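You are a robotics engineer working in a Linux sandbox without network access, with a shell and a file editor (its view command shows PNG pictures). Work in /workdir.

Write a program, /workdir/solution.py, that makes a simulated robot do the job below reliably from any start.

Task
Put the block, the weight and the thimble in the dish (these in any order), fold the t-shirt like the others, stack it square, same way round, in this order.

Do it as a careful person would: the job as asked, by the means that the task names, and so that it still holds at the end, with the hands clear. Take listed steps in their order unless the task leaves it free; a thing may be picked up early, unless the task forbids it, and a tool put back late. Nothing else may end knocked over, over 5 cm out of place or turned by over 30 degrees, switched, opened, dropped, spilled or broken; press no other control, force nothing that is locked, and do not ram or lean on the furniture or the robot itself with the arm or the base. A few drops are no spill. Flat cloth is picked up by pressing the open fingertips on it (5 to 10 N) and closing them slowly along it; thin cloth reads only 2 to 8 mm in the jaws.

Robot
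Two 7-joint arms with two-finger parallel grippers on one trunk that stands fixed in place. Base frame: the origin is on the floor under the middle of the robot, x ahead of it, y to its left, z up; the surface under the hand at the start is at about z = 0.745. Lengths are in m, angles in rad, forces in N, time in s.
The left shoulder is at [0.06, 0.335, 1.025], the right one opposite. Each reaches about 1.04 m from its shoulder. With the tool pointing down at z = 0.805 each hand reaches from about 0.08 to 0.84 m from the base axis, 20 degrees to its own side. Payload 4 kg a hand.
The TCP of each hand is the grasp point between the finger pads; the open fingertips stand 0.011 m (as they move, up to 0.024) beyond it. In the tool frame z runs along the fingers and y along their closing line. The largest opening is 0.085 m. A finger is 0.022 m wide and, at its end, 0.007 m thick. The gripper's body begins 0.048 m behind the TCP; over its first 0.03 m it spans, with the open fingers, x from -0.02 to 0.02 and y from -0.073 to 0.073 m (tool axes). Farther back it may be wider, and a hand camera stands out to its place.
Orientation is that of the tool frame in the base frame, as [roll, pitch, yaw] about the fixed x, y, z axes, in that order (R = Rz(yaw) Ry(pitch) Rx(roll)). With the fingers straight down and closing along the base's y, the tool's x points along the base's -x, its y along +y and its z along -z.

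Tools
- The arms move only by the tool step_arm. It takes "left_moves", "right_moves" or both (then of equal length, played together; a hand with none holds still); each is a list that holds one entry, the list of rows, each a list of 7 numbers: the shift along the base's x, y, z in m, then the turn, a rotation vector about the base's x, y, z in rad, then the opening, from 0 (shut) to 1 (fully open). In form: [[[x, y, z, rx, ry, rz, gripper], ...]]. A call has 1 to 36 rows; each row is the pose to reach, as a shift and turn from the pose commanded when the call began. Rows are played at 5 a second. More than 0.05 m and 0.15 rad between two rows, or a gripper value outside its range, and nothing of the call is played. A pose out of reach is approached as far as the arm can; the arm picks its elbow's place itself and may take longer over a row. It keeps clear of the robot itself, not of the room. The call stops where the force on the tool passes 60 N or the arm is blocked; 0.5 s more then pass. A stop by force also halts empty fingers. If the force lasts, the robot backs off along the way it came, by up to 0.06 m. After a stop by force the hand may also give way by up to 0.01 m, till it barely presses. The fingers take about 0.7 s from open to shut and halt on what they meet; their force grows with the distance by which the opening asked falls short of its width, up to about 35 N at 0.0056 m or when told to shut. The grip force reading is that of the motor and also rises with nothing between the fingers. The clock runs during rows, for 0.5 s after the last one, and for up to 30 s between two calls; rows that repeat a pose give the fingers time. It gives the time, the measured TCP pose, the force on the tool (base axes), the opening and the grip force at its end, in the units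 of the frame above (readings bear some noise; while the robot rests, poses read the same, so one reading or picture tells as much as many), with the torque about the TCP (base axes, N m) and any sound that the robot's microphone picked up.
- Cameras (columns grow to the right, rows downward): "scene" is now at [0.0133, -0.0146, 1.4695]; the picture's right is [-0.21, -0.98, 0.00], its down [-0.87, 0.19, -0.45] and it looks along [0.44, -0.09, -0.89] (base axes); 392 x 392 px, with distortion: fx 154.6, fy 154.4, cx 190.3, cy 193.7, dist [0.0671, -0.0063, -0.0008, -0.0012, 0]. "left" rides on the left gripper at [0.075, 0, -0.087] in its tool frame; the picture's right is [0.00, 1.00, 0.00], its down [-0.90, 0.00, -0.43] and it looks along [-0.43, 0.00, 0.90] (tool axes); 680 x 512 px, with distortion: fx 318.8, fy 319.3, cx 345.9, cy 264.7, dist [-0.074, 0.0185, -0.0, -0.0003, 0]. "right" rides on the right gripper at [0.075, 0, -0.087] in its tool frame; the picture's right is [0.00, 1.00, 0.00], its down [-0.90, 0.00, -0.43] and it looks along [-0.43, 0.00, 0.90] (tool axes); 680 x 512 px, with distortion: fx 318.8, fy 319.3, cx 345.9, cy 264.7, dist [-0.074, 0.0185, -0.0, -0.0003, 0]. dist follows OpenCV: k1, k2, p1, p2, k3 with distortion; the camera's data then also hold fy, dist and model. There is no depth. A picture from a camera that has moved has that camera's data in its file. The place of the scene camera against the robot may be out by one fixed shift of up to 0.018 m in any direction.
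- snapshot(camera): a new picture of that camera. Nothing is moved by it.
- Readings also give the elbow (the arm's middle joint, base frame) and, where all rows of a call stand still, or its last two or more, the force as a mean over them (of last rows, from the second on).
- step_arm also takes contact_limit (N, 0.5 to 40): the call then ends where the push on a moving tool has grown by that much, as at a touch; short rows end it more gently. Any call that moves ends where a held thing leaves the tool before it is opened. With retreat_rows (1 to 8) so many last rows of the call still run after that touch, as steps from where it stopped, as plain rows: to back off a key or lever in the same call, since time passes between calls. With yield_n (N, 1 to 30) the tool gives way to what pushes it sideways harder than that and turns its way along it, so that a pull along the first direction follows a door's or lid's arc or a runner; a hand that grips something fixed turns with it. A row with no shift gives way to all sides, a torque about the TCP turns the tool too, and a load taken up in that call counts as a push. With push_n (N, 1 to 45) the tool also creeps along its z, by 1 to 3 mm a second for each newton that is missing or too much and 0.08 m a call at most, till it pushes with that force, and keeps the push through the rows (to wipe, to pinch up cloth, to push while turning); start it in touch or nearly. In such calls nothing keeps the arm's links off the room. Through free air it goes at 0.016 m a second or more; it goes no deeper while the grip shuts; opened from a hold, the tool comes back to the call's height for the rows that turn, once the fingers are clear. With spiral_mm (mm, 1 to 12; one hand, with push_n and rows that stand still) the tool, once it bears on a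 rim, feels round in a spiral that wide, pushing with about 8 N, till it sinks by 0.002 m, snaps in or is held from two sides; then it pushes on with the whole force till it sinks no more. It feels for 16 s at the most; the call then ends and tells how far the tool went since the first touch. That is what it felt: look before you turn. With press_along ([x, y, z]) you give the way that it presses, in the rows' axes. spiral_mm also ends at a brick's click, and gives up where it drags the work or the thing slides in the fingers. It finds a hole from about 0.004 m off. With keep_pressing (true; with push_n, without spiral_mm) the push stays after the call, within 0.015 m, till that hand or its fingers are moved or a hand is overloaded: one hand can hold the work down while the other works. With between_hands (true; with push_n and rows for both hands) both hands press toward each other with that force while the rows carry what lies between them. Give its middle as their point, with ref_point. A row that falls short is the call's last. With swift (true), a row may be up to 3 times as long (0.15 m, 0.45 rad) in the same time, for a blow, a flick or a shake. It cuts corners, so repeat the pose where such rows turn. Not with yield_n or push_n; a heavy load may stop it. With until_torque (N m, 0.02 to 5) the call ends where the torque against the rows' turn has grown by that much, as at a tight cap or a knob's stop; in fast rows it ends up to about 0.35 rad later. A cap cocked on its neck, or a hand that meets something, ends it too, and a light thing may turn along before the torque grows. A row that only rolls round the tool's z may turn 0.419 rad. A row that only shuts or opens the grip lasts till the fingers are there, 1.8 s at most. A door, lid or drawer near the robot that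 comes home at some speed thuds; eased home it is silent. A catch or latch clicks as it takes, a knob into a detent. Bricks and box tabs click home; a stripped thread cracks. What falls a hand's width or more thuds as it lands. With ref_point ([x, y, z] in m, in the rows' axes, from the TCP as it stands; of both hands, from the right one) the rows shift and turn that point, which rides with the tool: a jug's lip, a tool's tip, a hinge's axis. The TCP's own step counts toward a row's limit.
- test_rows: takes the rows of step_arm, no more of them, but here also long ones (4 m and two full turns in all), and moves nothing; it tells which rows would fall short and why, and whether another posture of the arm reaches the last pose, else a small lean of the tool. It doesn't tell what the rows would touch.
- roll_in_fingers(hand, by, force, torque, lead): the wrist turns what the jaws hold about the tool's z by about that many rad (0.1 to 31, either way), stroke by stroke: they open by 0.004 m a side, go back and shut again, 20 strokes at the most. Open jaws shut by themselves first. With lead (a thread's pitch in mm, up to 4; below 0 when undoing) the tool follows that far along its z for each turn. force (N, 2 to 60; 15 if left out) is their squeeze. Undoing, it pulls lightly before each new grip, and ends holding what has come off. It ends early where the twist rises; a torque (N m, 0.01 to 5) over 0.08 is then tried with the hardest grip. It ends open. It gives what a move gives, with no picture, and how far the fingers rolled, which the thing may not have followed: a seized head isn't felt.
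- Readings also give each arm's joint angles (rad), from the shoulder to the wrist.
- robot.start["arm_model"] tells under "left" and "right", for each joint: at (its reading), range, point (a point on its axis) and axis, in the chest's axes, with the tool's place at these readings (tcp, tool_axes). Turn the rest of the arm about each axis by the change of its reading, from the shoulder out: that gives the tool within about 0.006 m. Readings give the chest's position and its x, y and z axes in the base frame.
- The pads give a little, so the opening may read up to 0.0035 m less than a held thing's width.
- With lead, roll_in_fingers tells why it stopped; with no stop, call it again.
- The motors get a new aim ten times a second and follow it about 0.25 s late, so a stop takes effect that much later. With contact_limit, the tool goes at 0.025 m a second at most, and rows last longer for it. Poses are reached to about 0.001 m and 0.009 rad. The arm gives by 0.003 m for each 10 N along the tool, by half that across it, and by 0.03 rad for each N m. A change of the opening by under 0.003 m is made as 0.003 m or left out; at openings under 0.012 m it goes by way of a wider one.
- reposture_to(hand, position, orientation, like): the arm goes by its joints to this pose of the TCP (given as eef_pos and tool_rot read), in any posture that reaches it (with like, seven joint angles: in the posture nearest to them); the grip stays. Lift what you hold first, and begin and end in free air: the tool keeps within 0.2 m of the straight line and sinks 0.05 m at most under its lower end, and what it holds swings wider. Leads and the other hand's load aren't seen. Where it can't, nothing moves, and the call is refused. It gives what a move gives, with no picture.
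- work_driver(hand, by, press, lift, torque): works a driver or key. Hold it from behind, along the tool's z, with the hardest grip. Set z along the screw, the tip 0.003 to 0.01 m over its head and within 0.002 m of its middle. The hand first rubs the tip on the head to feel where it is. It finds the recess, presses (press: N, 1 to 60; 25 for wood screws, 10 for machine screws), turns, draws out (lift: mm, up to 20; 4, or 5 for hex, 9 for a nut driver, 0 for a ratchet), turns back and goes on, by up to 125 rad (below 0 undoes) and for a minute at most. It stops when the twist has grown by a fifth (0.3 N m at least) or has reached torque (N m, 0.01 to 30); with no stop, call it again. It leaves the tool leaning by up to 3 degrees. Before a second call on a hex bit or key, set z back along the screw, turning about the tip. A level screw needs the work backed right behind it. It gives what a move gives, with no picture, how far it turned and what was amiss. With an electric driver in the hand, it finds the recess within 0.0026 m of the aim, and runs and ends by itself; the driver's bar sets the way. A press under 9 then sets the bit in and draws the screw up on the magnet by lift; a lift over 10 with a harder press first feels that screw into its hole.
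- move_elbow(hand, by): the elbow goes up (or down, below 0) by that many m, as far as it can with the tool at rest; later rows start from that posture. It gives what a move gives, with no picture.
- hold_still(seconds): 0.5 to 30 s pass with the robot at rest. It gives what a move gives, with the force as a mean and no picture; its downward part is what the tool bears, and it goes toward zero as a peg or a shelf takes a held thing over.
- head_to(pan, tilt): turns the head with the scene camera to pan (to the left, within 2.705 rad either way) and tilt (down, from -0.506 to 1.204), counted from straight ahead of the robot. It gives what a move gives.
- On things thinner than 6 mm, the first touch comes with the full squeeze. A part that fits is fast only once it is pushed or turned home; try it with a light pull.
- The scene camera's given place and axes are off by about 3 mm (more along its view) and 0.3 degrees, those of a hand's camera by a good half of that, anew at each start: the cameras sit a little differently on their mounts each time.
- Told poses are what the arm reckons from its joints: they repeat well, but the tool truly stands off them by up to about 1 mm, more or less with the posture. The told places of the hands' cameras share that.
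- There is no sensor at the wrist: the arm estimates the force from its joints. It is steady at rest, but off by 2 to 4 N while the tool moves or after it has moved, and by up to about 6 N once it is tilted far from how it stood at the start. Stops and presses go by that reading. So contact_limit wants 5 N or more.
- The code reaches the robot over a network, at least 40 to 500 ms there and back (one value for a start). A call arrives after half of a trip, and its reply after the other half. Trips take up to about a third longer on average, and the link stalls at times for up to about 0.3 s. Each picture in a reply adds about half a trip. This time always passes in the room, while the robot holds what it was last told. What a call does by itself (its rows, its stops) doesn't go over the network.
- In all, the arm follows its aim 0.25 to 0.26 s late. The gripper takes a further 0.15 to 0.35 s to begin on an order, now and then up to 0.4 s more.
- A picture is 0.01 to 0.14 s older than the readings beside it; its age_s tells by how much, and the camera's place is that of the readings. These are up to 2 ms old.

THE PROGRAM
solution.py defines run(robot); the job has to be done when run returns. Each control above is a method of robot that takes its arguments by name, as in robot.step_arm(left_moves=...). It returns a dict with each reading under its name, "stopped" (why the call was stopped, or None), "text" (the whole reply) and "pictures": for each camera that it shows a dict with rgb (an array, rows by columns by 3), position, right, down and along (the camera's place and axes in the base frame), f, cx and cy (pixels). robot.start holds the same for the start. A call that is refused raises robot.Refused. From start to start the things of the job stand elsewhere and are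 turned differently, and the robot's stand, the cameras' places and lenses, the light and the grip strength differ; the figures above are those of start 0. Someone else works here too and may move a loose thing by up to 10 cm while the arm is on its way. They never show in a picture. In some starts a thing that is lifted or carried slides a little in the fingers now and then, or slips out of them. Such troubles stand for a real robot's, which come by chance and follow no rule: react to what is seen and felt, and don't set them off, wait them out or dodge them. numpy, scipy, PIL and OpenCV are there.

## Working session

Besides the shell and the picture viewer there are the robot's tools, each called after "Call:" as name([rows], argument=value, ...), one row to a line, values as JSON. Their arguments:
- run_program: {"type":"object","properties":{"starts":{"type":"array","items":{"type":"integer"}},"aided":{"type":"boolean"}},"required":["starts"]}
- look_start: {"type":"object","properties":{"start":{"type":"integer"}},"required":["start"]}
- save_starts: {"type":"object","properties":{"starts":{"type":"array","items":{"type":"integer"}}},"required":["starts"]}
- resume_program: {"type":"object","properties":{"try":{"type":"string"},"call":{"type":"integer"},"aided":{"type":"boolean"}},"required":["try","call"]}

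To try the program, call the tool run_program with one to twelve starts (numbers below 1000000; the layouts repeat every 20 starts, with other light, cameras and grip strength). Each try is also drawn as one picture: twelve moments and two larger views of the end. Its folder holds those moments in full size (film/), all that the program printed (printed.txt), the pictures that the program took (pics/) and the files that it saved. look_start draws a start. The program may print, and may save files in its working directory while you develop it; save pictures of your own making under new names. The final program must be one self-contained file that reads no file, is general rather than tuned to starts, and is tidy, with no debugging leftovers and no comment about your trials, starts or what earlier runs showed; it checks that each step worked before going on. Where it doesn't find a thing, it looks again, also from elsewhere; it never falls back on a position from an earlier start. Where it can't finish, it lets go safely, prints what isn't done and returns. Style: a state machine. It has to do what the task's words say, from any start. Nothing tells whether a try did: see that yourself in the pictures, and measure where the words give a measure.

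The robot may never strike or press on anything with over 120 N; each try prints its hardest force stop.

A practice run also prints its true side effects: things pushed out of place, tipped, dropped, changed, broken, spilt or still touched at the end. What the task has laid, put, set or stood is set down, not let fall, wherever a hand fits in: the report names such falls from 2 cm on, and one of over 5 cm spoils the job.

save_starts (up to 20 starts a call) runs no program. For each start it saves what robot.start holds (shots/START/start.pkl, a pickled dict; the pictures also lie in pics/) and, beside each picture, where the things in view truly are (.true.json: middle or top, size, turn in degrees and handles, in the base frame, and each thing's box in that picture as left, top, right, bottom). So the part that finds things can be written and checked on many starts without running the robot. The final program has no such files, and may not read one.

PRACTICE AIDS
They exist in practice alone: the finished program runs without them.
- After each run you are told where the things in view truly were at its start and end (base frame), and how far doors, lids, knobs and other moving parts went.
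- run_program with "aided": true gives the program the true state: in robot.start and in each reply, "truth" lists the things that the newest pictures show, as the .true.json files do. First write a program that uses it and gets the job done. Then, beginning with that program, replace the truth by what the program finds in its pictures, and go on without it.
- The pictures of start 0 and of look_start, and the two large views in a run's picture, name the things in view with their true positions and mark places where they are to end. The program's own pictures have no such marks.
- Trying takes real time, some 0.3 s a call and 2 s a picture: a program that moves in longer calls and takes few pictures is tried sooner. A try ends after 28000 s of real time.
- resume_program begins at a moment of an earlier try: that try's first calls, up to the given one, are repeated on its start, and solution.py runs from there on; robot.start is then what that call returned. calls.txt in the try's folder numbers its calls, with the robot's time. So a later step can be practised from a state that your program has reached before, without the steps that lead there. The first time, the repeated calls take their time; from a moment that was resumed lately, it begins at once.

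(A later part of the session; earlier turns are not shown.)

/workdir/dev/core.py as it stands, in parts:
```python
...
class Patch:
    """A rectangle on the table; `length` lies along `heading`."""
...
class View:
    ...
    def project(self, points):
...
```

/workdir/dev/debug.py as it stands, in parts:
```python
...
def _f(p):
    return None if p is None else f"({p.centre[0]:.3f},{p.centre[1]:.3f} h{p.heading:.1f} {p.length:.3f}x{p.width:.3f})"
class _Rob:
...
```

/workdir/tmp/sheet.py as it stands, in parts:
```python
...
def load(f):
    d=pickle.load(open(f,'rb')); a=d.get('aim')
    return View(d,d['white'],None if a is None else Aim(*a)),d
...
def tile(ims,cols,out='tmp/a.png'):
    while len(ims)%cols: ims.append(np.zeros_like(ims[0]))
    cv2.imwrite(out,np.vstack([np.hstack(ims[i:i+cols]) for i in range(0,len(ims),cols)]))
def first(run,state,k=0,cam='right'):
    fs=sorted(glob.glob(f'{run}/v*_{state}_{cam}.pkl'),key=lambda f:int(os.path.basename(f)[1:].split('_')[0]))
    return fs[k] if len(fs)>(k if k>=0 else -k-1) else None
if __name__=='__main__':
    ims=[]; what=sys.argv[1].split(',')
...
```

```bash
cd /workdir; sed -n 378,620p dev/core.py
```

```text
def find_block(view, near):
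    plan = Plan(view, near, TABLE + 0.024, 0.3)
    wood = plan.seen & (plan.warmth > 0.17) & (plan.yellowness > 0.05) & (plan.yellowness < 0.33)
    for part in plan.blobs(wood & (plan.warmth < 0.56), 0.016, 0.004, 0.013):
        patch = Patch.around(plan.xy[part])
        if 0.12 < patch.length < 0.2 and 0.035 < patch.width < 0.085 and plan.whole(part):
            yield patch


def find_weight(view, near):
    plan = Plan(view, near, TABLE + 0.009, 0.3)
    level = np.percentile(plan.bright[plan.seen], 70)
    dark = (plan.bright < 0.3 * level) | ((plan.bright < 0.66 * level) & (plan.yellowness < 0.25))
    for part in plan.blobs(dark & plan.seen & ~plan.teal, 0.009, 0.001, 0.004):
        patch = Patch.around(plan.xy[part])
        if 0.035 < patch.width < 0.06 and patch.length < 0.085 and plan.whole(part):
            depth = cv2.distanceTransform(part.astype(np.uint8), cv2.DIST_L2, cv2.DIST_MASK_PRECISE)
            yield Patch(plan.xy[depth > 0.9 * depth.max()].mean(axis=0), 0.0, 0.044, 0.044)


def find_thimble(view, near):
    """Its sides mirror what it stands on, but its top is bright and colourless."""
    plan = Plan(view, near, TABLE + 0.026, 0.25, 0.001)
    colourless = plan.seen & (np.abs(plan.warmth) < 0.25) & (plan.yellowness < 0.2) & ~plan.teal
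    level = np.percentile(plan.bright[plan.seen], 50)
    for part in plan.blobs(colourless, 0.004, 0.00003, 0.0006):
        ring = plan.ring(part, 0.008)
        shine = plan.bright[part].max()
        if shine > 0.7 * level and plan.seen[ring].all() and (plan.cloth | plan.teal)[ring].mean() > 0.6:
            top = part & (plan.bright > 0.6 * shine)
            yield Patch(plan.xy[top].mean(axis=0), 0.0, 0.021, 0.021)


def find_dish(view, near):
    plan = Plan(view, near, TABLE + 0.017, 0.35, 0.002)
    teal = cv2.morphologyEx(plan.teal.astype(np.uint8), cv2.MORPH_CLOSE, plan.disc(0.02))
    for part in plan.blobs(teal, 0.006, 0.008):
        yield Patch.around(plan.xy[part]), plan.whole(part)


def refit_dish(view, dish):
    """Where a dish of known size lies, from as much of it as shows past the fingers and their load."""
    plan = Plan(view, dish.centre, TABLE + 0.017, 0.26, 0.002)
    bare = plan.seen & (np.abs(plan.warmth) < 0.12) & (plan.bright > 0.4)
    for part in plan.blobs(bare, 0.002, 0, 0.003):
        bare &= ~part
    evidence = plan.teal.astype(np.float32) - (bare | (plan.seen & (plan.yellowness > 0.38)))
    steps = plan.xy - plan.xy[len(plan.xy) // 2, len(plan.xy) // 2]
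    margin = int((0.26 - 0.135) / plan.cell)
    fits = []
    for heading in dish.heading + np.arange(-30, 30.1, 1.5):
        stencil = replace(dish, centre=np.zeros(2), heading=heading).distance(steps[margin:-margin, margin:-margin])
        scores = cv2.matchTemplate(evidence, np.clip(0.5 - stencil / plan.cell, 0, 1).astype(np.float32), cv2.TM_CCORR)
        row, column = np.unravel_index(scores.argmax(), scores.shape)
        shift = plan.cell * (np.array([row, column]) - margin)
        fits.append((scores.max(), replace(dish, centre=dish.centre + shift, heading=heading)))
    score, best = max(fits, key=lambda fit: fit[0])
    return best if score * plan.cell ** 2 > 0.004 else None


@dataclass(frozen=True)
class Thing:
    """A loose thing: how it is found, how it is gripped and where it goes in the dish."""
    name: str
    find: callable
    width: float
    tip_height: float
    slot: tuple
    oblong: bool = False


THINGS = (
    Thing("block", find_block, 0.045, TABLE + 0.009, (0.0, 0.022), oblong=True),
    Thing("weight", find_weight, 0.044, TABLE + 0.006, (-0.04, -0.027)),
    Thing("thimble", find_thimble, 0.021, TABLE + 0.007, (0.05, -0.028)),
)


# ---------------------------------------------------------------- the robot

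class Arms:
    """The two arms and their cameras."""

    def __init__(self, robot):
        self.robot = robot
        self.reading = robot.start
        self.yaw = {hand: self.wound_yaw(hand) for hand in SIDE}
        self.gap = {hand: min(OPEN, self.width(hand)) for hand in SIDE}
        self.white = {camera: View.table_colour(picture) for camera, picture in robot.start["pictures"].items()}

    def wound_yaw(self, hand):
        """The hand's yaw, roughly, counting the turns that its last joint is wound by."""
        forearm = azimuth(np.subtract(self.reading[f"{hand}_eef_pos"], self.reading[f"{hand}_elbow"]))
        return forearm + SIDE[hand] * (180 - np.degrees(self.reading[f"{hand}_joint angles"][6]))

    def width(self, hand):
        return self.reading[f"{hand}_grip_width"]

    def now(self, hand):
        rotation = Rotation.from_euler("xyz", self.reading[f"{hand}_tool_rot"])
        tip = self.reading[f"{hand}_eef_pos"] + TIP_BEYOND_TCP * rotation.as_matrix()[:, 2]
        return Aim(tip, self.yaw[hand], np.zeros(2), self.gap[hand]).with_rotation(rotation)

    def view(self, camera, picture=None):
        if picture is None:
            picture = self.robot.snapshot(camera=camera)["pictures"][camera]
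        white = self.white.setdefault(camera, View.table_colour(picture))
        aim = replace(self.now(camera), gap=self.width(camera)) if camera in SIDE else None
        return View(picture, white, aim)

    def move(self, paths, step=0.04, rows=1, rest=0, **options):
        """Take the hands through their aims together.  Returns whether they got to the end."""
        plans = {hand: [self.now(hand)] for hand in paths}
        for index in range(max(map(len, paths.values()))):
            legs = {hand: (plans[hand][-1], reachable(hand, path[min(index, len(path) - 1)]))
                    for hand, path in paths.items()}
            count = max(max(rows, np.linalg.norm(b.tip - a.tip) / step,
                            (abs(b.yaw - a.yaw) + np.linalg.norm(b.lean - a.lean)) / 8)
                        for a, b in legs.values())
            for hand, (a, b) in legs.items():
                plans[hand] += [a.toward(b, share) for share in np.linspace(0, 1, int(np.ceil(count)) + 1)[1:]]
        plans = {hand: plan + plan[-1:] * rest for hand, plan in plans.items()}
        for first in range(0, len(next(iter(plans.values()))) - 1, 36):
            if not self.play({hand: plan[first:first + 37] for hand, plan in plans.items()}, options):
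                return False
        return True

    def play(self, plans, options):
        moves = {}
        for hand, (start, *aims) in plans.items():
            origin, back = start.tcp, start.rotation.inv()
            moves[f"{hand}_moves"] = [[[*map(float, aim.tcp - origin), *map(float, (aim.rotation * back).as_rotvec()),
                                       float(np.clip(aim.gap / OPEN, 0, 1))] for aim in aims]]
        self.reading = self.robot.step_arm(**moves, **options)
        arrived = not self.reading["stopped"]
        for hand, plan in plans.items():
            reached = self.now(hand)
            nearest = min(plan, key=lambda aim: np.linalg.norm(aim.tip - reached.tip)
                          + 0.1 * (aim.rotation * reached.rotation.inv()).magnitude())
            self.yaw[hand], self.gap[hand] = nearest.yaw, plan[-1].gap
            arrived &= np.linalg.norm(reached.tip - plan[-1].tip) < (0.04 if "push_n" in options else 0.015)
        return arrived

    def go(self, paths, **how):
        """Move empty hands.  They stop once when they leave cloth that they pressed, so try twice."""
        if not (self.move(paths, **how) or self.move(paths, **how)):
            raise Trouble("a hand was stopped on its way")

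    def travel(self, goals):
        """Bring empty hands to their goals, rising clear of the table first."""
        paths = {}
        for hand, goal in goals.items():
            now = self.now(hand)
            paths[hand] = [now.shifted(z=max(0.0, CLEAR - now.tip[2])),
                           goal.shifted(z=max(0.0, CLEAR - goal.tip[2])), goal]
        self.go(paths, rest=1)

    def set_gap(self, gaps, rest=1):
        self.move({hand: [replace(self.now(hand), gap=gap)] for hand, gap in gaps.items()}, rest=rest)

    def press(self, hands, force):
        self.move({hand: [self.now(hand)] for hand in hands}, rows=5, push_n=force)

    def look_down(self, hand, xy, height, yaw):
        """A view in which the place xy lies in the middle of the part that the fingers leave free."""
        self.travel({hand: Aim.upright(xy + unit(yaw) * (0.05 - 0.2 * height), TABLE + height, yaw)})
        return self.view(hand)


@dataclass(frozen=True)
class Pinch:
    """A place on a cloth's edge, and the hand's pose for pinching it up."""
    edge: np.ndarray
    outward: float
    bite: float              # how far in from the edge the inner finger stands
    pose: Aim
    thinnest: float          # the least that the jaws read with all layers between them
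    height: float = CLOTH

    @property
    def inner(self):
        return self.edge - self.bite * unit(self.outward)

    @property
    def aim(self):
        middle = self.inner + self.pose.gap / 2 * unit(self.outward)
        return replace(self.pose, tip=at_height(middle, CLOTH)).on_corner()


# ---------------------------------------------------------------- the job

class Job:
    """The state machine.  Each state does one step, checks it, and names the next state."""

    TRIES = 4

    def __init__(self, robot):
        self.arms = Arms(robot)
        self.undone = [f"the {thing.name} is not in the dish" for thing in THINGS]
        self.undone += ["the t-shirt is not folded", "the t-shirt is not stacked"]
        self.waiting = list(THINGS)
        self.places = {}
        self.shirt = self.dish = self.pile = None
        self.body_width = None

    def run(self, state):
        tries = 0
        while state is not None:
            try:
                state, tries = state(), 0
            except (Trouble, self.arms.robot.Refused) as trouble:
                tries += 1
                print(f"{state.__name__}: {trouble}")
                if tries == self.TRIES:
                    raise Unfinished(trouble) from trouble
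                self.let_go()

    def let_go(self):
        """Set down whatever is held, open, and rise."""
        arms = self.arms
        holding = [hand for hand in SIDE if arms.gap[hand] == 0 and arms.width(hand) > 0.0005]
        if holding:
            arms.move({hand: [replace(arms.now(hand), tip=at_height(arms.now(hand).tip, CLOTH))] for hand in holding},
                      step=0.01, contact_limit=6)
            arms.set_gap({hand: min(OPEN, arms.width(hand) + 0.02) for hand in holding})
        for _ in range(2):
            low = {hand: arms.now(hand) for hand in SIDE if arms.now(hand).tip[2] < CLEAR - 0.01}
            if low:
                arms.move({hand: [aim.shifted(z=CLEAR - aim.tip[2])] for hand, aim in low.items()})

    def parked(self, hand):
        """Out of the other arm's way: the left hand past the dish, the right one over the pile."""
        spot = np.array([0.4, self.shirt.centre[1] + (0.5 if hand == "left" else -0.4)])
        return Aim.upright(spot, TABLE + 0.24, azimuth(spot - SHOULDER[hand][:2]) + 60 * SIDE[hand])

    def park(self, *hands):
        away = {hand: self.parked(hand) for hand in hands
                if np.linalg.norm(self.arms.now(hand).tip - self.parked(hand).tip) > 0.06}
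        if away:
            self.arms.travel(away)

    # -- finding things
```

```bash
cd /workdir; sed -n 620,835p dev/core.py
```

```text
    def survey(self):
        """Find the shirt roughly, then the dish, the pile and the loose things from above it."""
        arms = self.arms
        for pan in (None, 0.0, -0.6, 0.6):
            if pan is not None:
                arms.travel({hand: Aim.upright((0.45, 0.35 * sign), 1.08, 30 * sign) for hand, sign in SIDE.items()})
                arms.robot.head_to(pan=pan, tilt=1.05)
            plans = [Plan(arms.view(camera), (0.6, 0), CLOTH, 0.8, 0.005) for camera in ("scene", *SIDE)]
            cloth = cv2.blur(np.any([plan.cloth for plan in plans], axis=0).astype(np.float32), (81, 81))
            if cloth.max() > 0.5:
                break
        else:
            raise Trouble("the t-shirt is not in sight")
        self.shirt = Patch(plans[0].xy[cloth > 0.97 * cloth.max()].mean(axis=0), 0.0, 0.44, 0.5)
        view = self.look_at_spread_shirt()[0]
        for thing in THINGS:
            for patch in thing.find(view, self.shirt.centre):
                self.places.setdefault(thing.name, patch)
        self.find_pile(view)
        self.look_at_dish(next((dish.centre for dish, _ in find_dish(view, self.shirt.point(0, 0.25))),
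                               self.shirt.point(-0.1, 0.3)))
        return self.clear_thing

    def look_at_spread_shirt(self):
        """A view from high above, and the points that the shirt covers in it."""
        self.park("left")
        for _ in range(3):
            view = self.arms.look_down("right", self.shirt.point(-0.03), 0.36, -3)
            plan = Plan(view, self.shirt.centre, CLOTH - 0.001, 0.42)
            points = plan.xy[plan.cloth_at(self.shirt.centre, 0.05)]
            left, right = (extreme(points, self.shirt.heading + 135 * sign) for sign in (1, -1))
            heading = azimuth(left - right) - 90
            before, hem = self.shirt.centre, (left + right) / 2
            self.shirt = replace(self.shirt, centre=hem + unit(heading) * self.shirt.length / 2, heading=heading)
            if np.linalg.norm(self.shirt.centre - before) < 0.05:
                return view, points
        raise Trouble("the whole t-shirt does not come into view")

    def find_pile(self, view):
        plan = Plan(view, self.shirt.centre, TABLE + 0.03, 0.7, 0.003)
        for part in plan.blobs(plan.cloth, 0.05, 0.012, 0.08):
            if self.shirt.distance(plan.xy[part].mean(axis=0)) > 0:
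                self.pile = Patch.around(plan.xy[part], self.shirt.heading)
                return

    def look_at_dish(self, near):
        self.park("right")
        for offset in ((0, 0), (0, 0), (0.15, 0.1), (-0.05, 0.15), (0.25, -0.1)):
            view = self.arms.look_down("left", near + offset, 0.2, 90)
            for dish, whole in find_dish(view, near + offset):
                near = dish.centre
                if whole:
                    self.dish = dish
                    return view
        raise Trouble("the dish is not in sight")

    def sight(self, thing, view, near):
        """The thing as the view shows it nearest to `near`, leaving out the print on the pile."""
        found = [patch for patch in thing.find(view, near) if not (self.pile and self.pile.distance(patch.centre) < 0)]
        return min(found, key=lambda patch: np.linalg.norm(patch.centre - near), default=None)

    def search(self, thing):
        """Look for the thing where it was last, then from other places."""
        last = self.places.get(thing.name, self.shirt).centre
        spots = [last, self.dish.centre] + [self.shirt.point(*spot) for spot in (
            (0, 0), (-0.05, 0.18), (-0.05, -0.15), (0.15, 0.15), (0.15, -0.15), (-0.15, 0))]
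        for spot in spots:
            hand = "left" if spot[1] > self.shirt.centre[1] - 0.03 else "right"
            self.park(*(other for other in SIDE if other != hand))
            patch = self.sight(thing, self.arms.look_down(hand, spot, 0.2, 70 * SIDE[hand]), spot)
            if patch:
                return patch
        raise Trouble(f"the {thing.name} is not in sight")

    # -- the loose things

    def plan_carry(self, thing, patch):
        """The hand, and its poses at the thing and in the dish, with the least lean that reaches both."""
        slot = self.dish.point(*thing.slot)
        others = [other for name, other in self.places.items() if name != thing.name]

        def room(closing):
            jaws = patch.centre + np.outer(np.linspace(-1, 1, 9), unit(closing)) * (thing.width / 2 + 0.025)
            return min([0.022] + [other.distance(jaws).min() for other in others])

        if thing.oblong:
            taking, leaving = patch.heading + 90, self.dish.heading + 90
        else:
            leaving = self.dish.heading
            taking = max((leaving + turn for turn in (0, 30, -30, 60, -60, 90)), key=room)
        for angle in range(0, 36, 3):
            for hand in SIDE:
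                yaws = yaw_for(hand, patch.centre, taking), yaw_for(hand, slot, leaving)
                for toward in range(0, 360, 30) if angle else [0]:
                    take, leave = (Aim(at_height(xy, thing.tip_height), yaw, unit(toward + yaw) * angle, 0.0)
                                   for xy, yaw in zip((patch.centre, slot), yaws))
                    if all(WRIST_NEAR <= stretch(hand, aim.shifted(z=z)) <= WRIST_FAR
                           for aim in (take, leave) for z in (0, 0.05)):
                        lift = (thing.width / 2 + 0.007) * abs(take.axes[1][2]) + 0.011 * abs(take.axes[0][2])
                        return hand, take.shifted(z=lift), leave.shifted(z=lift)
        raise Trouble(f"the {thing.name} is out of reach")

    def approach(self, thing):
        """Bring open jaws over the thing, following it if it has been moved."""
        patch = self.places.get(thing.name) or self.search(thing)
        gap = min(OPEN, thing.width + 0.04)
        for _ in range(5):
            self.places[thing.name] = patch
            hand, take, _ = self.plan_carry(thing, patch)
            self.park(*(other for other in SIDE if other != hand))
            self.arms.travel({hand: replace(take, gap=gap).backed_off(0.1)})
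            seen = self.sight(thing, self.arms.view(hand), patch.centre)
            settled = seen and np.linalg.norm(seen.centre - patch.centre) < 0.02 and (
                abs(nearest_angle(seen.heading - patch.heading, 0, 180)) < 15)
            patch = seen or self.search(thing)
            if settled:
                self.places[thing.name] = patch
                chosen, take, leave = self.plan_carry(thing, patch)
                if chosen == hand:
                    return hand, replace(take, gap=gap), leave
        raise Trouble(f"the {thing.name} does not stay where it was seen")

    def pick(self, thing, hand, take):
        arms = self.arms
        arms.go({hand: [take.backed_off(0.045)]}, rest=1)
        seen = self.sight(thing, arms.view(hand), take.tip[:2])
        if not thing.oblong and (seen is None or np.linalg.norm(seen.centre - take.tip[:2]) > 0.012):
            raise Trouble(f"the {thing.name} is no longer under the hand")
        arms.move({hand: [take]}, step=0.01, contact_limit=10)
        if arms.now(hand).tip[2] > take.tip[2] + 0.006:
            raise Trouble(f"the fingers met something on their way down to the {thing.name}")
        arms.set_gap({hand: 0.0})
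        if not 0.4 * thing.width < arms.width(hand) < thing.width + 0.012:
            raise Trouble(f"the jaws did not close on the {thing.name}")

    def carry(self, thing, hand, path, **how):
        arrived = self.arms.move({hand: path}, **how)
        if self.arms.width(hand) < 0.4 * thing.width:
            self.places[thing.name] = replace(self.places[thing.name], centre=self.arms.now(hand).tip[:2])
            raise Trouble(f"the {thing.name} slipped out of the fingers")
        return arrived

    def place(self, thing, hand, leave):
        arms = self.arms
        lift = 0.043
        path = [arms.now(hand).shifted(z=lift), leave.shifted(z=lift)]
        for _ in range(4):
            self.carry(thing, hand, path, step=0.03, rest=1)
            dish = refit_dish(arms.view(hand), self.dish)
            if dish is None:
                raise Trouble("the dish is not under the hand")
            turn = dish.heading - self.dish.heading
            shift = dish.point(*thing.slot) - arms.now(hand).tip[:2]
            self.dish = dish
            leave = replace(leave, tip=at_height(dish.point(*thing.slot), leave.tip[2]), yaw=leave.yaw + turn)
            path = [leave.shifted(z=lift)]
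            if np.linalg.norm(shift) < 0.015:
                break
        self.carry(thing, hand, path, rest=1)
        self.carry(thing, hand, [leave.shifted(z=-0.006)], step=0.005, contact_limit=6)
        arms.set_gap({hand: arms.width(hand) + 0.009})
        arms.go({hand: [arms.now(hand).backed_off(0.05)]}, step=0.02)
        self.places[thing.name] = replace(self.places[thing.name], centre=leave.tip[:2], heading=dish.heading)

    def clear_thing(self):
        thing = self.waiting[0]
        hand, take, leave = self.approach(thing)
        self.pick(thing, hand, take)
        self.place(thing, hand, leave)
        self.waiting.pop(0)
        return self.clear_thing if self.waiting else self.check_dish

    def check_dish(self):
        view = self.look_at_dish(self.dish.centre)
        for thing in THINGS:
            self.places[thing.name] = patch = self.sight(thing, view, self.dish.centre) or self.search(thing)
            ends = np.array([patch.point(along * (patch.length - patch.width)) for along in (-0.5, 0.5)])
            if self.dish.distance(ends).max() > -0.3 * thing.width:
                self.waiting.append(thing)
        if self.waiting:
            return self.clear_thing
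        del self.undone[:len(THINGS)]
        return self.fold_left

    # -- folding

    def pinch(self, pinches):
        """Pinch up the cloth's edge with both hands.  Returns the pinches as they were made."""
        arms = self.arms
        arms.travel({hand: pinch.aim.backed_off(0.05) for hand, pinch in pinches.items()})
        for hand, pinch in pinches.items():
            plan = Plan(arms.view(hand), pinch.edge, pinch.height, 0.05, 0.0007)
            edge, _ = fit_edge(plan.xy[plan.cloth], pinch.edge, pinch.outward, 0.014)
            if np.linalg.norm(edge - pinch.edge) > 0.014:
                raise Trouble("the cloth's edge is not where it was")
            pinches[hand] = replace(pinch, edge=edge)
        arms.go({hand: [pinch.aim.backed_off(0.015), pinch.aim] for hand, pinch in pinches.items()}, step=0.02)
        arms.press(pinches, 7)
        # The inner finger stays on its spot while the outer one scoops up the edge.
        arms.move({hand: [arms.now(hand).shifted(-unit(pinch.outward) * (pinch.pose.gap / 2 - 0.002), gap=0.0)]
                   for hand, pinch in pinches.items()}, rows=6, rest=1, push_n=7)
        if any(arms.width(hand) < pinch.thinnest for hand, pinch in pinches.items()):
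            self.release({hand: unit(pinch.outward) * 0.02 for hand, pinch in pinches.items()}, rise=0.004)
            raise Trouble("a pinch did not catch all layers of the cloth")
        return pinches

    def draw(self, paths, **how):
        """Move both hands with the cloth in them."""
        arrived = self.arms.move(paths, **how)
        if any(self.arms.width(hand) < 0.0005 for hand in paths):
            raise Trouble("the cloth slipped out of the fingers")
        if not arrived:
            raise Trouble("the hands were stopped with the cloth in them")

    def release(self, strokes, rise=0.0):
```

```bash
cd /workdir; head -n1 runs/027_start*/printed.txt | grep -v '^$' | paste - - ; python tmp/sheet.py E runs/027_start{1,2,3,4,5,7,8,14,16,17,18,19}; ls runs/027_start2 runs/027_start2/film
```

```text
==> runs/027_start1/printed.txt <==	{'bite': 0.036, 'height': 0.018}
==> runs/027_start14/printed.txt <==	{'bite': 0.036, 'height': 0.018}
==> runs/027_start16/printed.txt <==	{'bite': 0.046, 'height': 0.028}
==> runs/027_start17/printed.txt <==	{'bite': 0.036, 'height': 0.018}
==> runs/027_start18/printed.txt <==	{'bite': 0.046, 'height': 0.028}
==> runs/027_start19/printed.txt <==	{'bite': 0.036, 'height': 0.028}
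==> runs/027_start2/printed.txt <==	{'bite': 0.046, 'height': 0.028}
==> runs/027_start3/printed.txt <==	{'bite': 0.046, 'height': 0.028}
==> runs/027_start4/printed.txt <==	{'bite': 0.046, 'height': 0.028}
==> runs/027_start5/printed.txt <==	{'bite': 0.036, 'height': 0.028}
==> runs/027_start7/printed.txt <==	{'bite': 0.036, 'height': 0.028}
==> runs/027_start8/printed.txt <==	{'bite': 0.036, 'height': 0.018}
runs/027_start2:
calls.txt
film
film.png
pics
printed.txt
s_000_survey.pk
s_009_clear_thing.pk
s_021_clear_thing.pk
s_033_clear_thing.pk
s_045_check_dish.pk
s_047_fold_left.pk
s_060_shift_shirt.pk
s_066_fold_right.pk
s_079_fold_half.pk
s_094_turn_packet.pk
s_102_stack.pk
s_121_check_stack.pk
solution.py
v00_survey_scene.pkl
v01_survey_left.pkl
v02_survey_right.pkl
v03_survey_right.pkl
v04_survey_left.pkl
v05_clear_thing_left.pkl
v06_clear_thing_left.pkl
v07_clear_thing_left.pkl
v08_clear_thing_left.pkl
v09_clear_thing_left.pkl
v10_clear_thing_left.pkl
v11_clear_thing_left.pkl
v12_clear_thing_left.pkl
v13_clear_thing_left.pkl
v14_check_dish_left.pkl
v15_fold_left_right.pkl
v16_fold_left_left.pkl
v17_fold_left_right.pkl
v18_fold_right_right.pkl
v19_fold_right_right.pkl
v20_fold_right_left.pkl
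v21_fold_half_right.pkl
v22_fold_half_left.pkl
v23_fold_half_right.pkl
v24_fold_half_right.pkl
v25_turn_packet_right.pkl
v26_stack_right.pkl
v27_stack_right.pkl
v28_stack_left.pkl
v29_stack_right.pkl
v30_stack_left.pkl
v31_stack_left.pkl
v32_check_stack_right.pkl

runs/027_start2/film:
00_0s.png
01_13s.png
02_31s.png
03_48s.png
04_65s.png
05_84s.png
06_101s.png
07_124s.png
08_152s.png
09_181s.png
10_214s.png
11_247s.png
```

View /workdir/tmp/a.png

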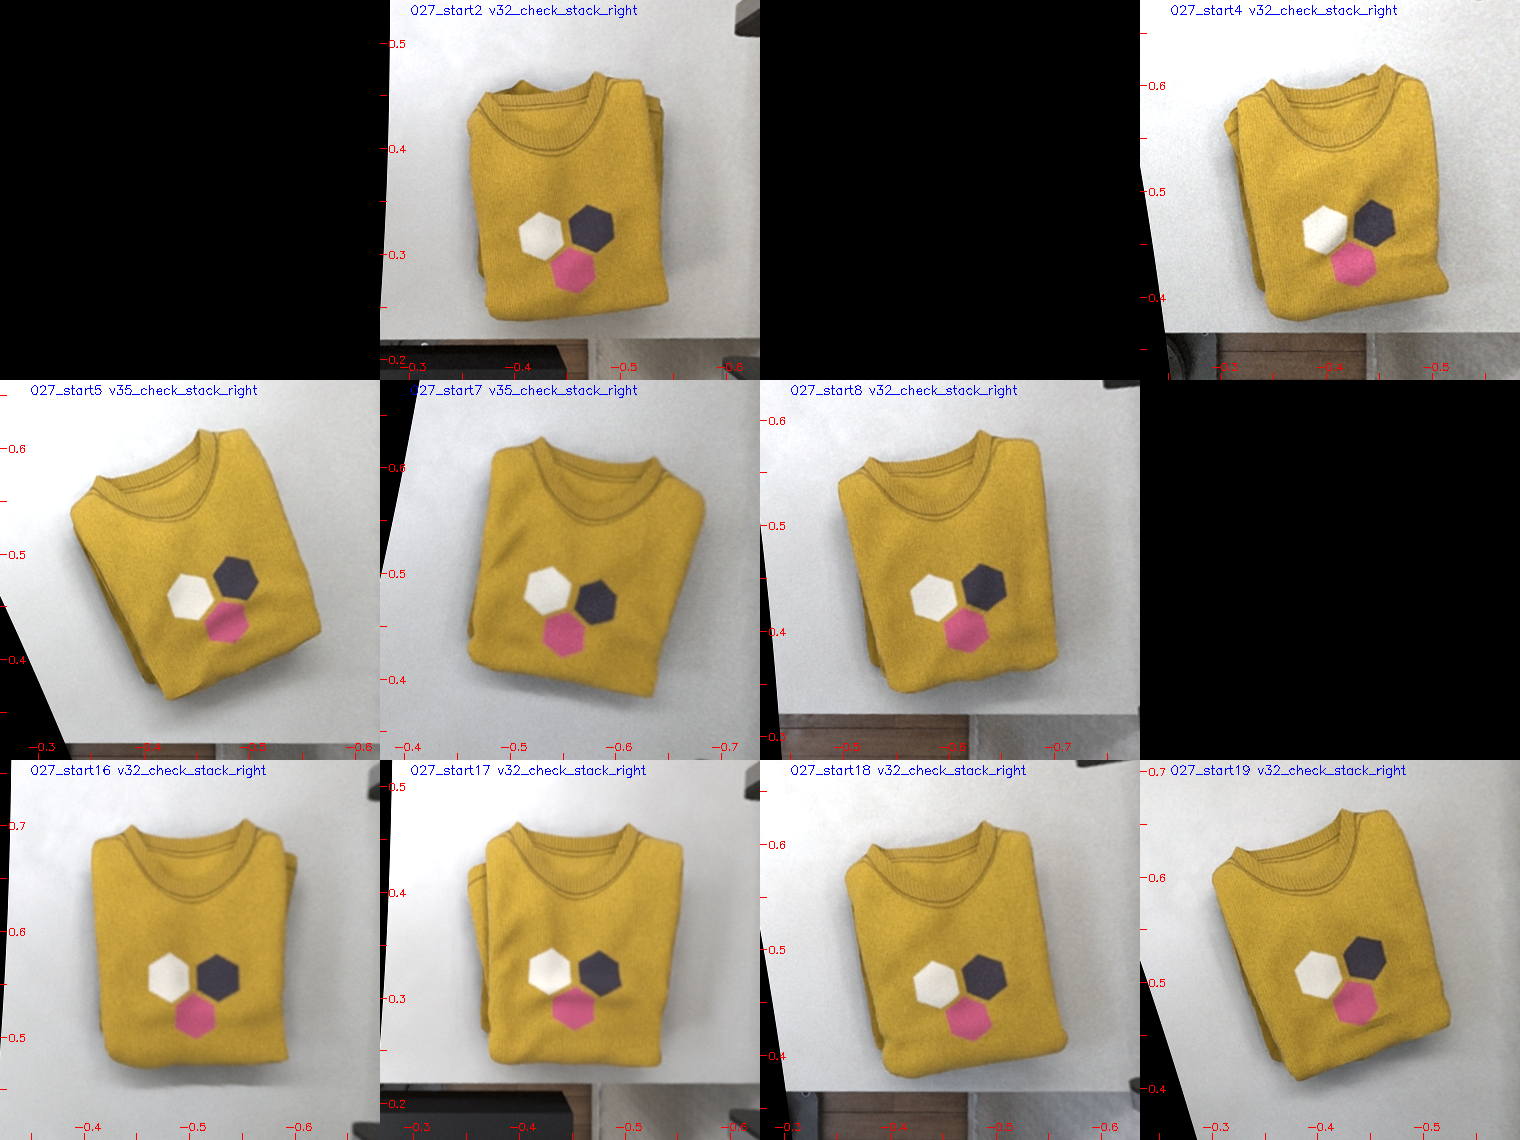

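```bash
cd /workdir; python tmp/sheet.py L,S,P,T,E runs/027_start{17,2,16,4}
```

```text
(no output)
```

View /workdir/tmp/a.png

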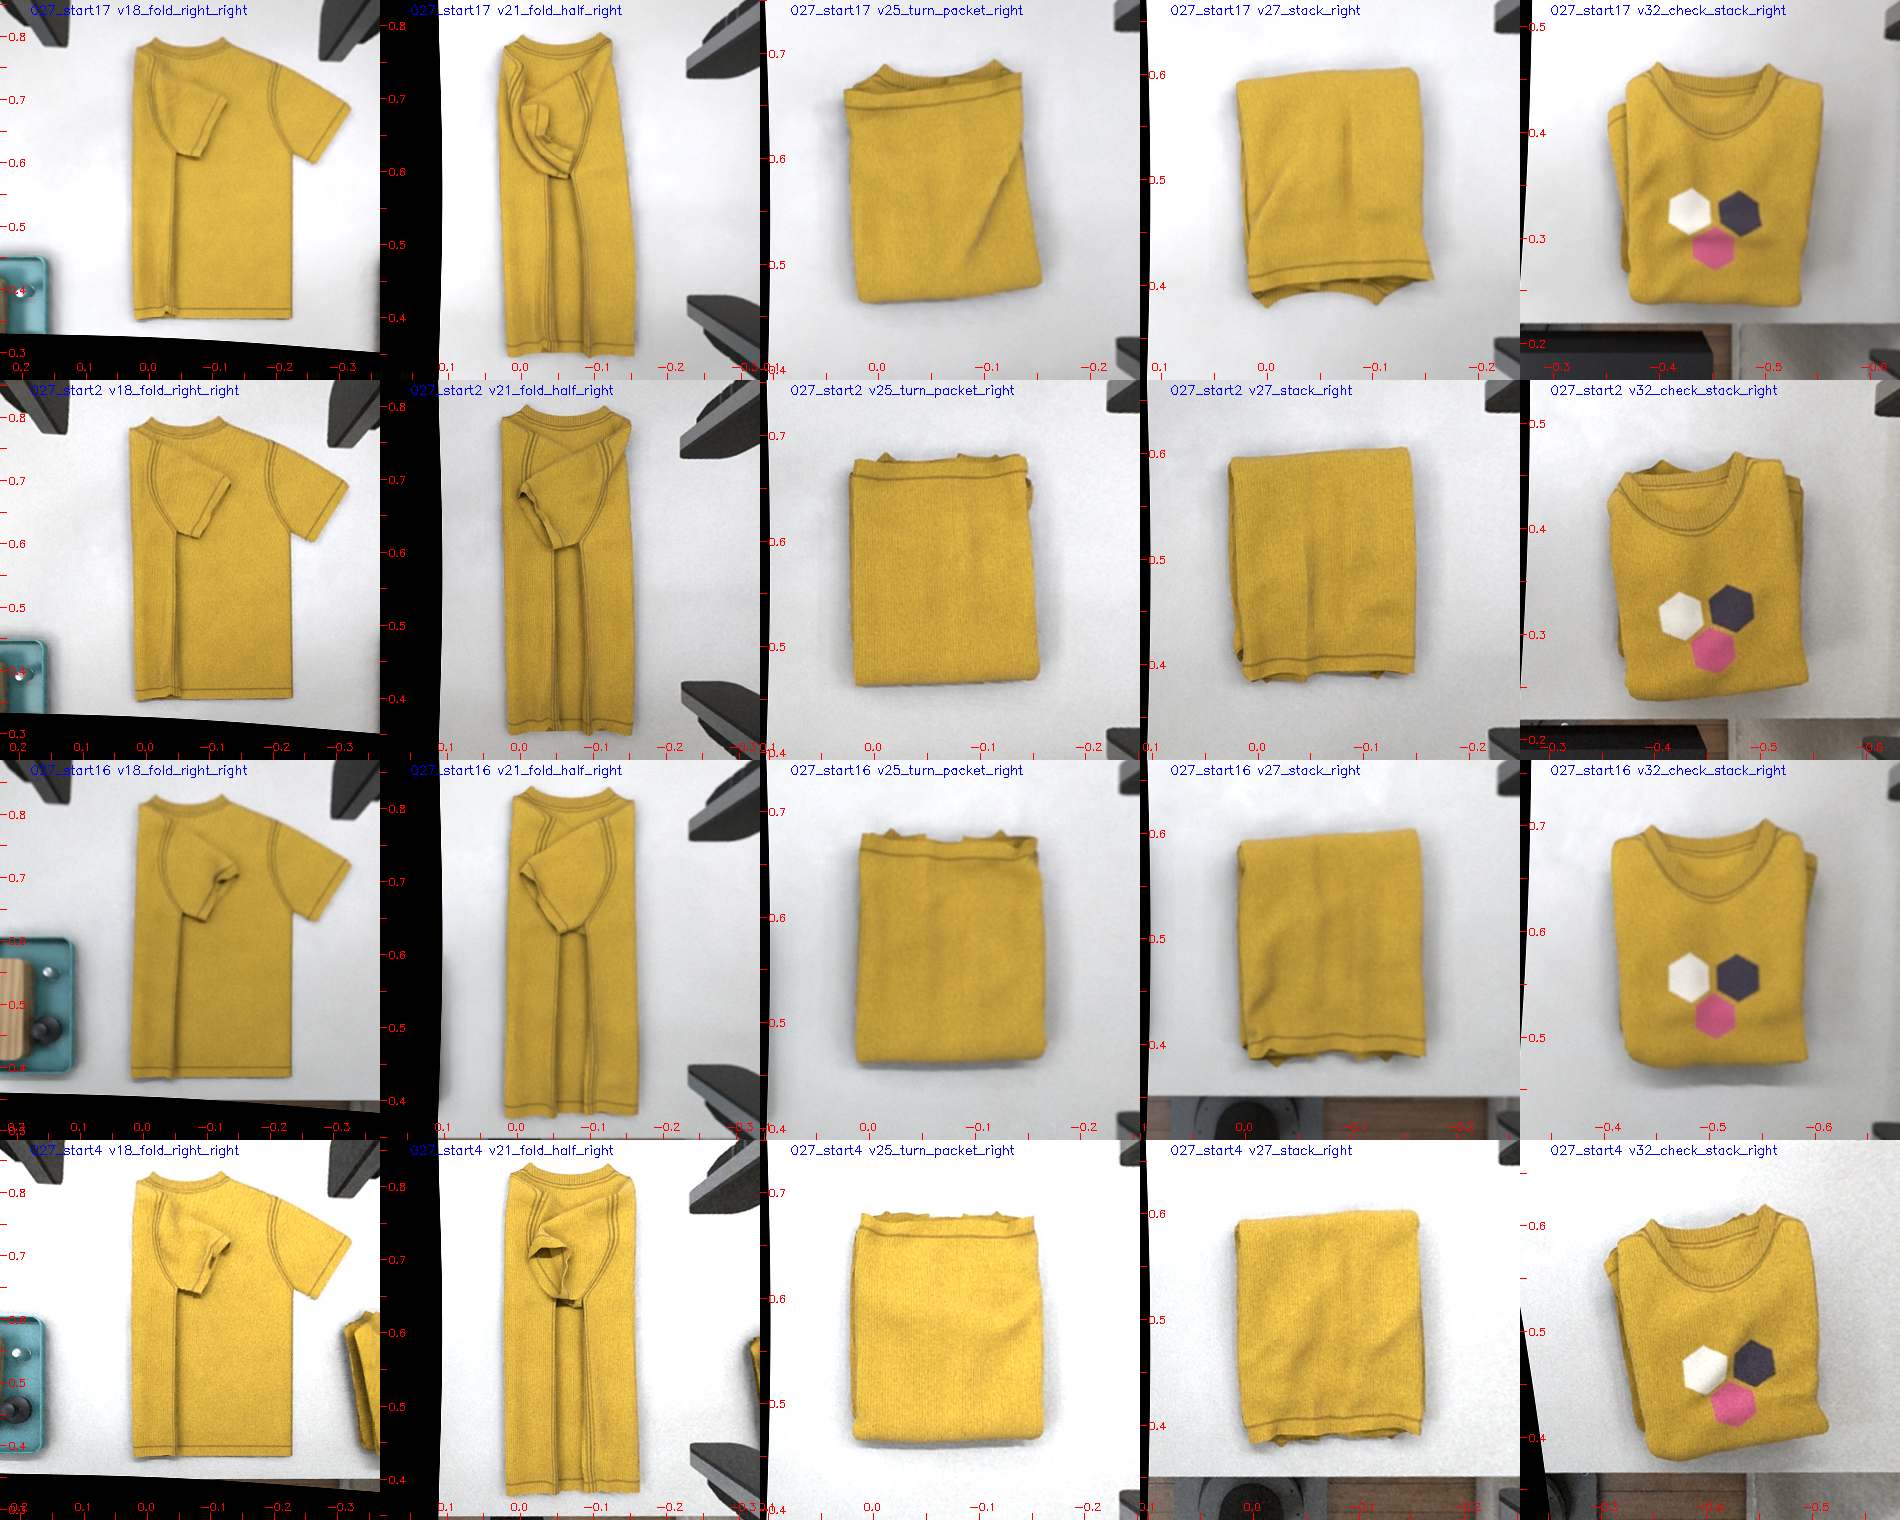

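```bash
cd /workdir; cat > tmp/fin.py <<'EOF'
import sys; sys.path.insert(0,'/workdir/tmp')
from sheet import *
# final stack in pile axes with the pile's outline
def pile_of(run):
    f=sorted(glob.glob(f'{run}/s_*_check_stack.pk'))
    if not f: return None
    return Patch(**pickle.load(open(f[0],'rb'))['pile'][2])
def local(f,p,z,reach=0.16,px=380):
    v,d=load(f)
    st=np.linspace(reach,-reach,px); a,b=np.meshgrid(st,st,indexing='ij'); xy=p.centre+a[...,None]*p.ahead+b[...,None]*p.aside
    pix=v.project(np.dstack([xy,np.full(xy.shape[:2],z)])).astype(np.float32)
    im=cv2.remap(np.clip(v.rgb*215,0,255).astype(np.uint8),pix,None,cv2.INTER_CUBIC)[:,:,::-1].copy()
    k=px/(2*reach)
    for (l,w,c) in ((p.length,p.width,(255,0,0)),):
        cv2.rectangle(im,(int(px/2-w/2*k),int(px/2-l/2*k)),(int(px/2+w/2*k),int(px/2+l/2*k)),c,1)
    cv2.line(im,(8,px-10),(8+int(0.015*k),px-10),(0,0,255),2); cv2.line(im,(8,px-18),(8+int(0.025*k),px-18),(0,0,255),2)
    cv2.putText(im,f.split('/')[-2]+f' {p.length:.3f}x{p.width:.3f}',(10,14),0,0.45,(255,0,0))
    return im
if __name__=='__main__':
    ims=[]; both=sys.argv[1]=='b'
    for run in sys.argv[2:]:
        p=pile_of(run)
        if p is None or not first(run,'check_stack'): continue
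        if both: ims.append(local(first(run,'stack',0),p,0.781))
        ims.append(local(first(run,'check_stack',-1),p,0.795))
    tile(ims,4)
EOF
python tmp/fin.py b runs/027_start{17,2,16,4,5,7,18,19}
```

```text
(no output)
```

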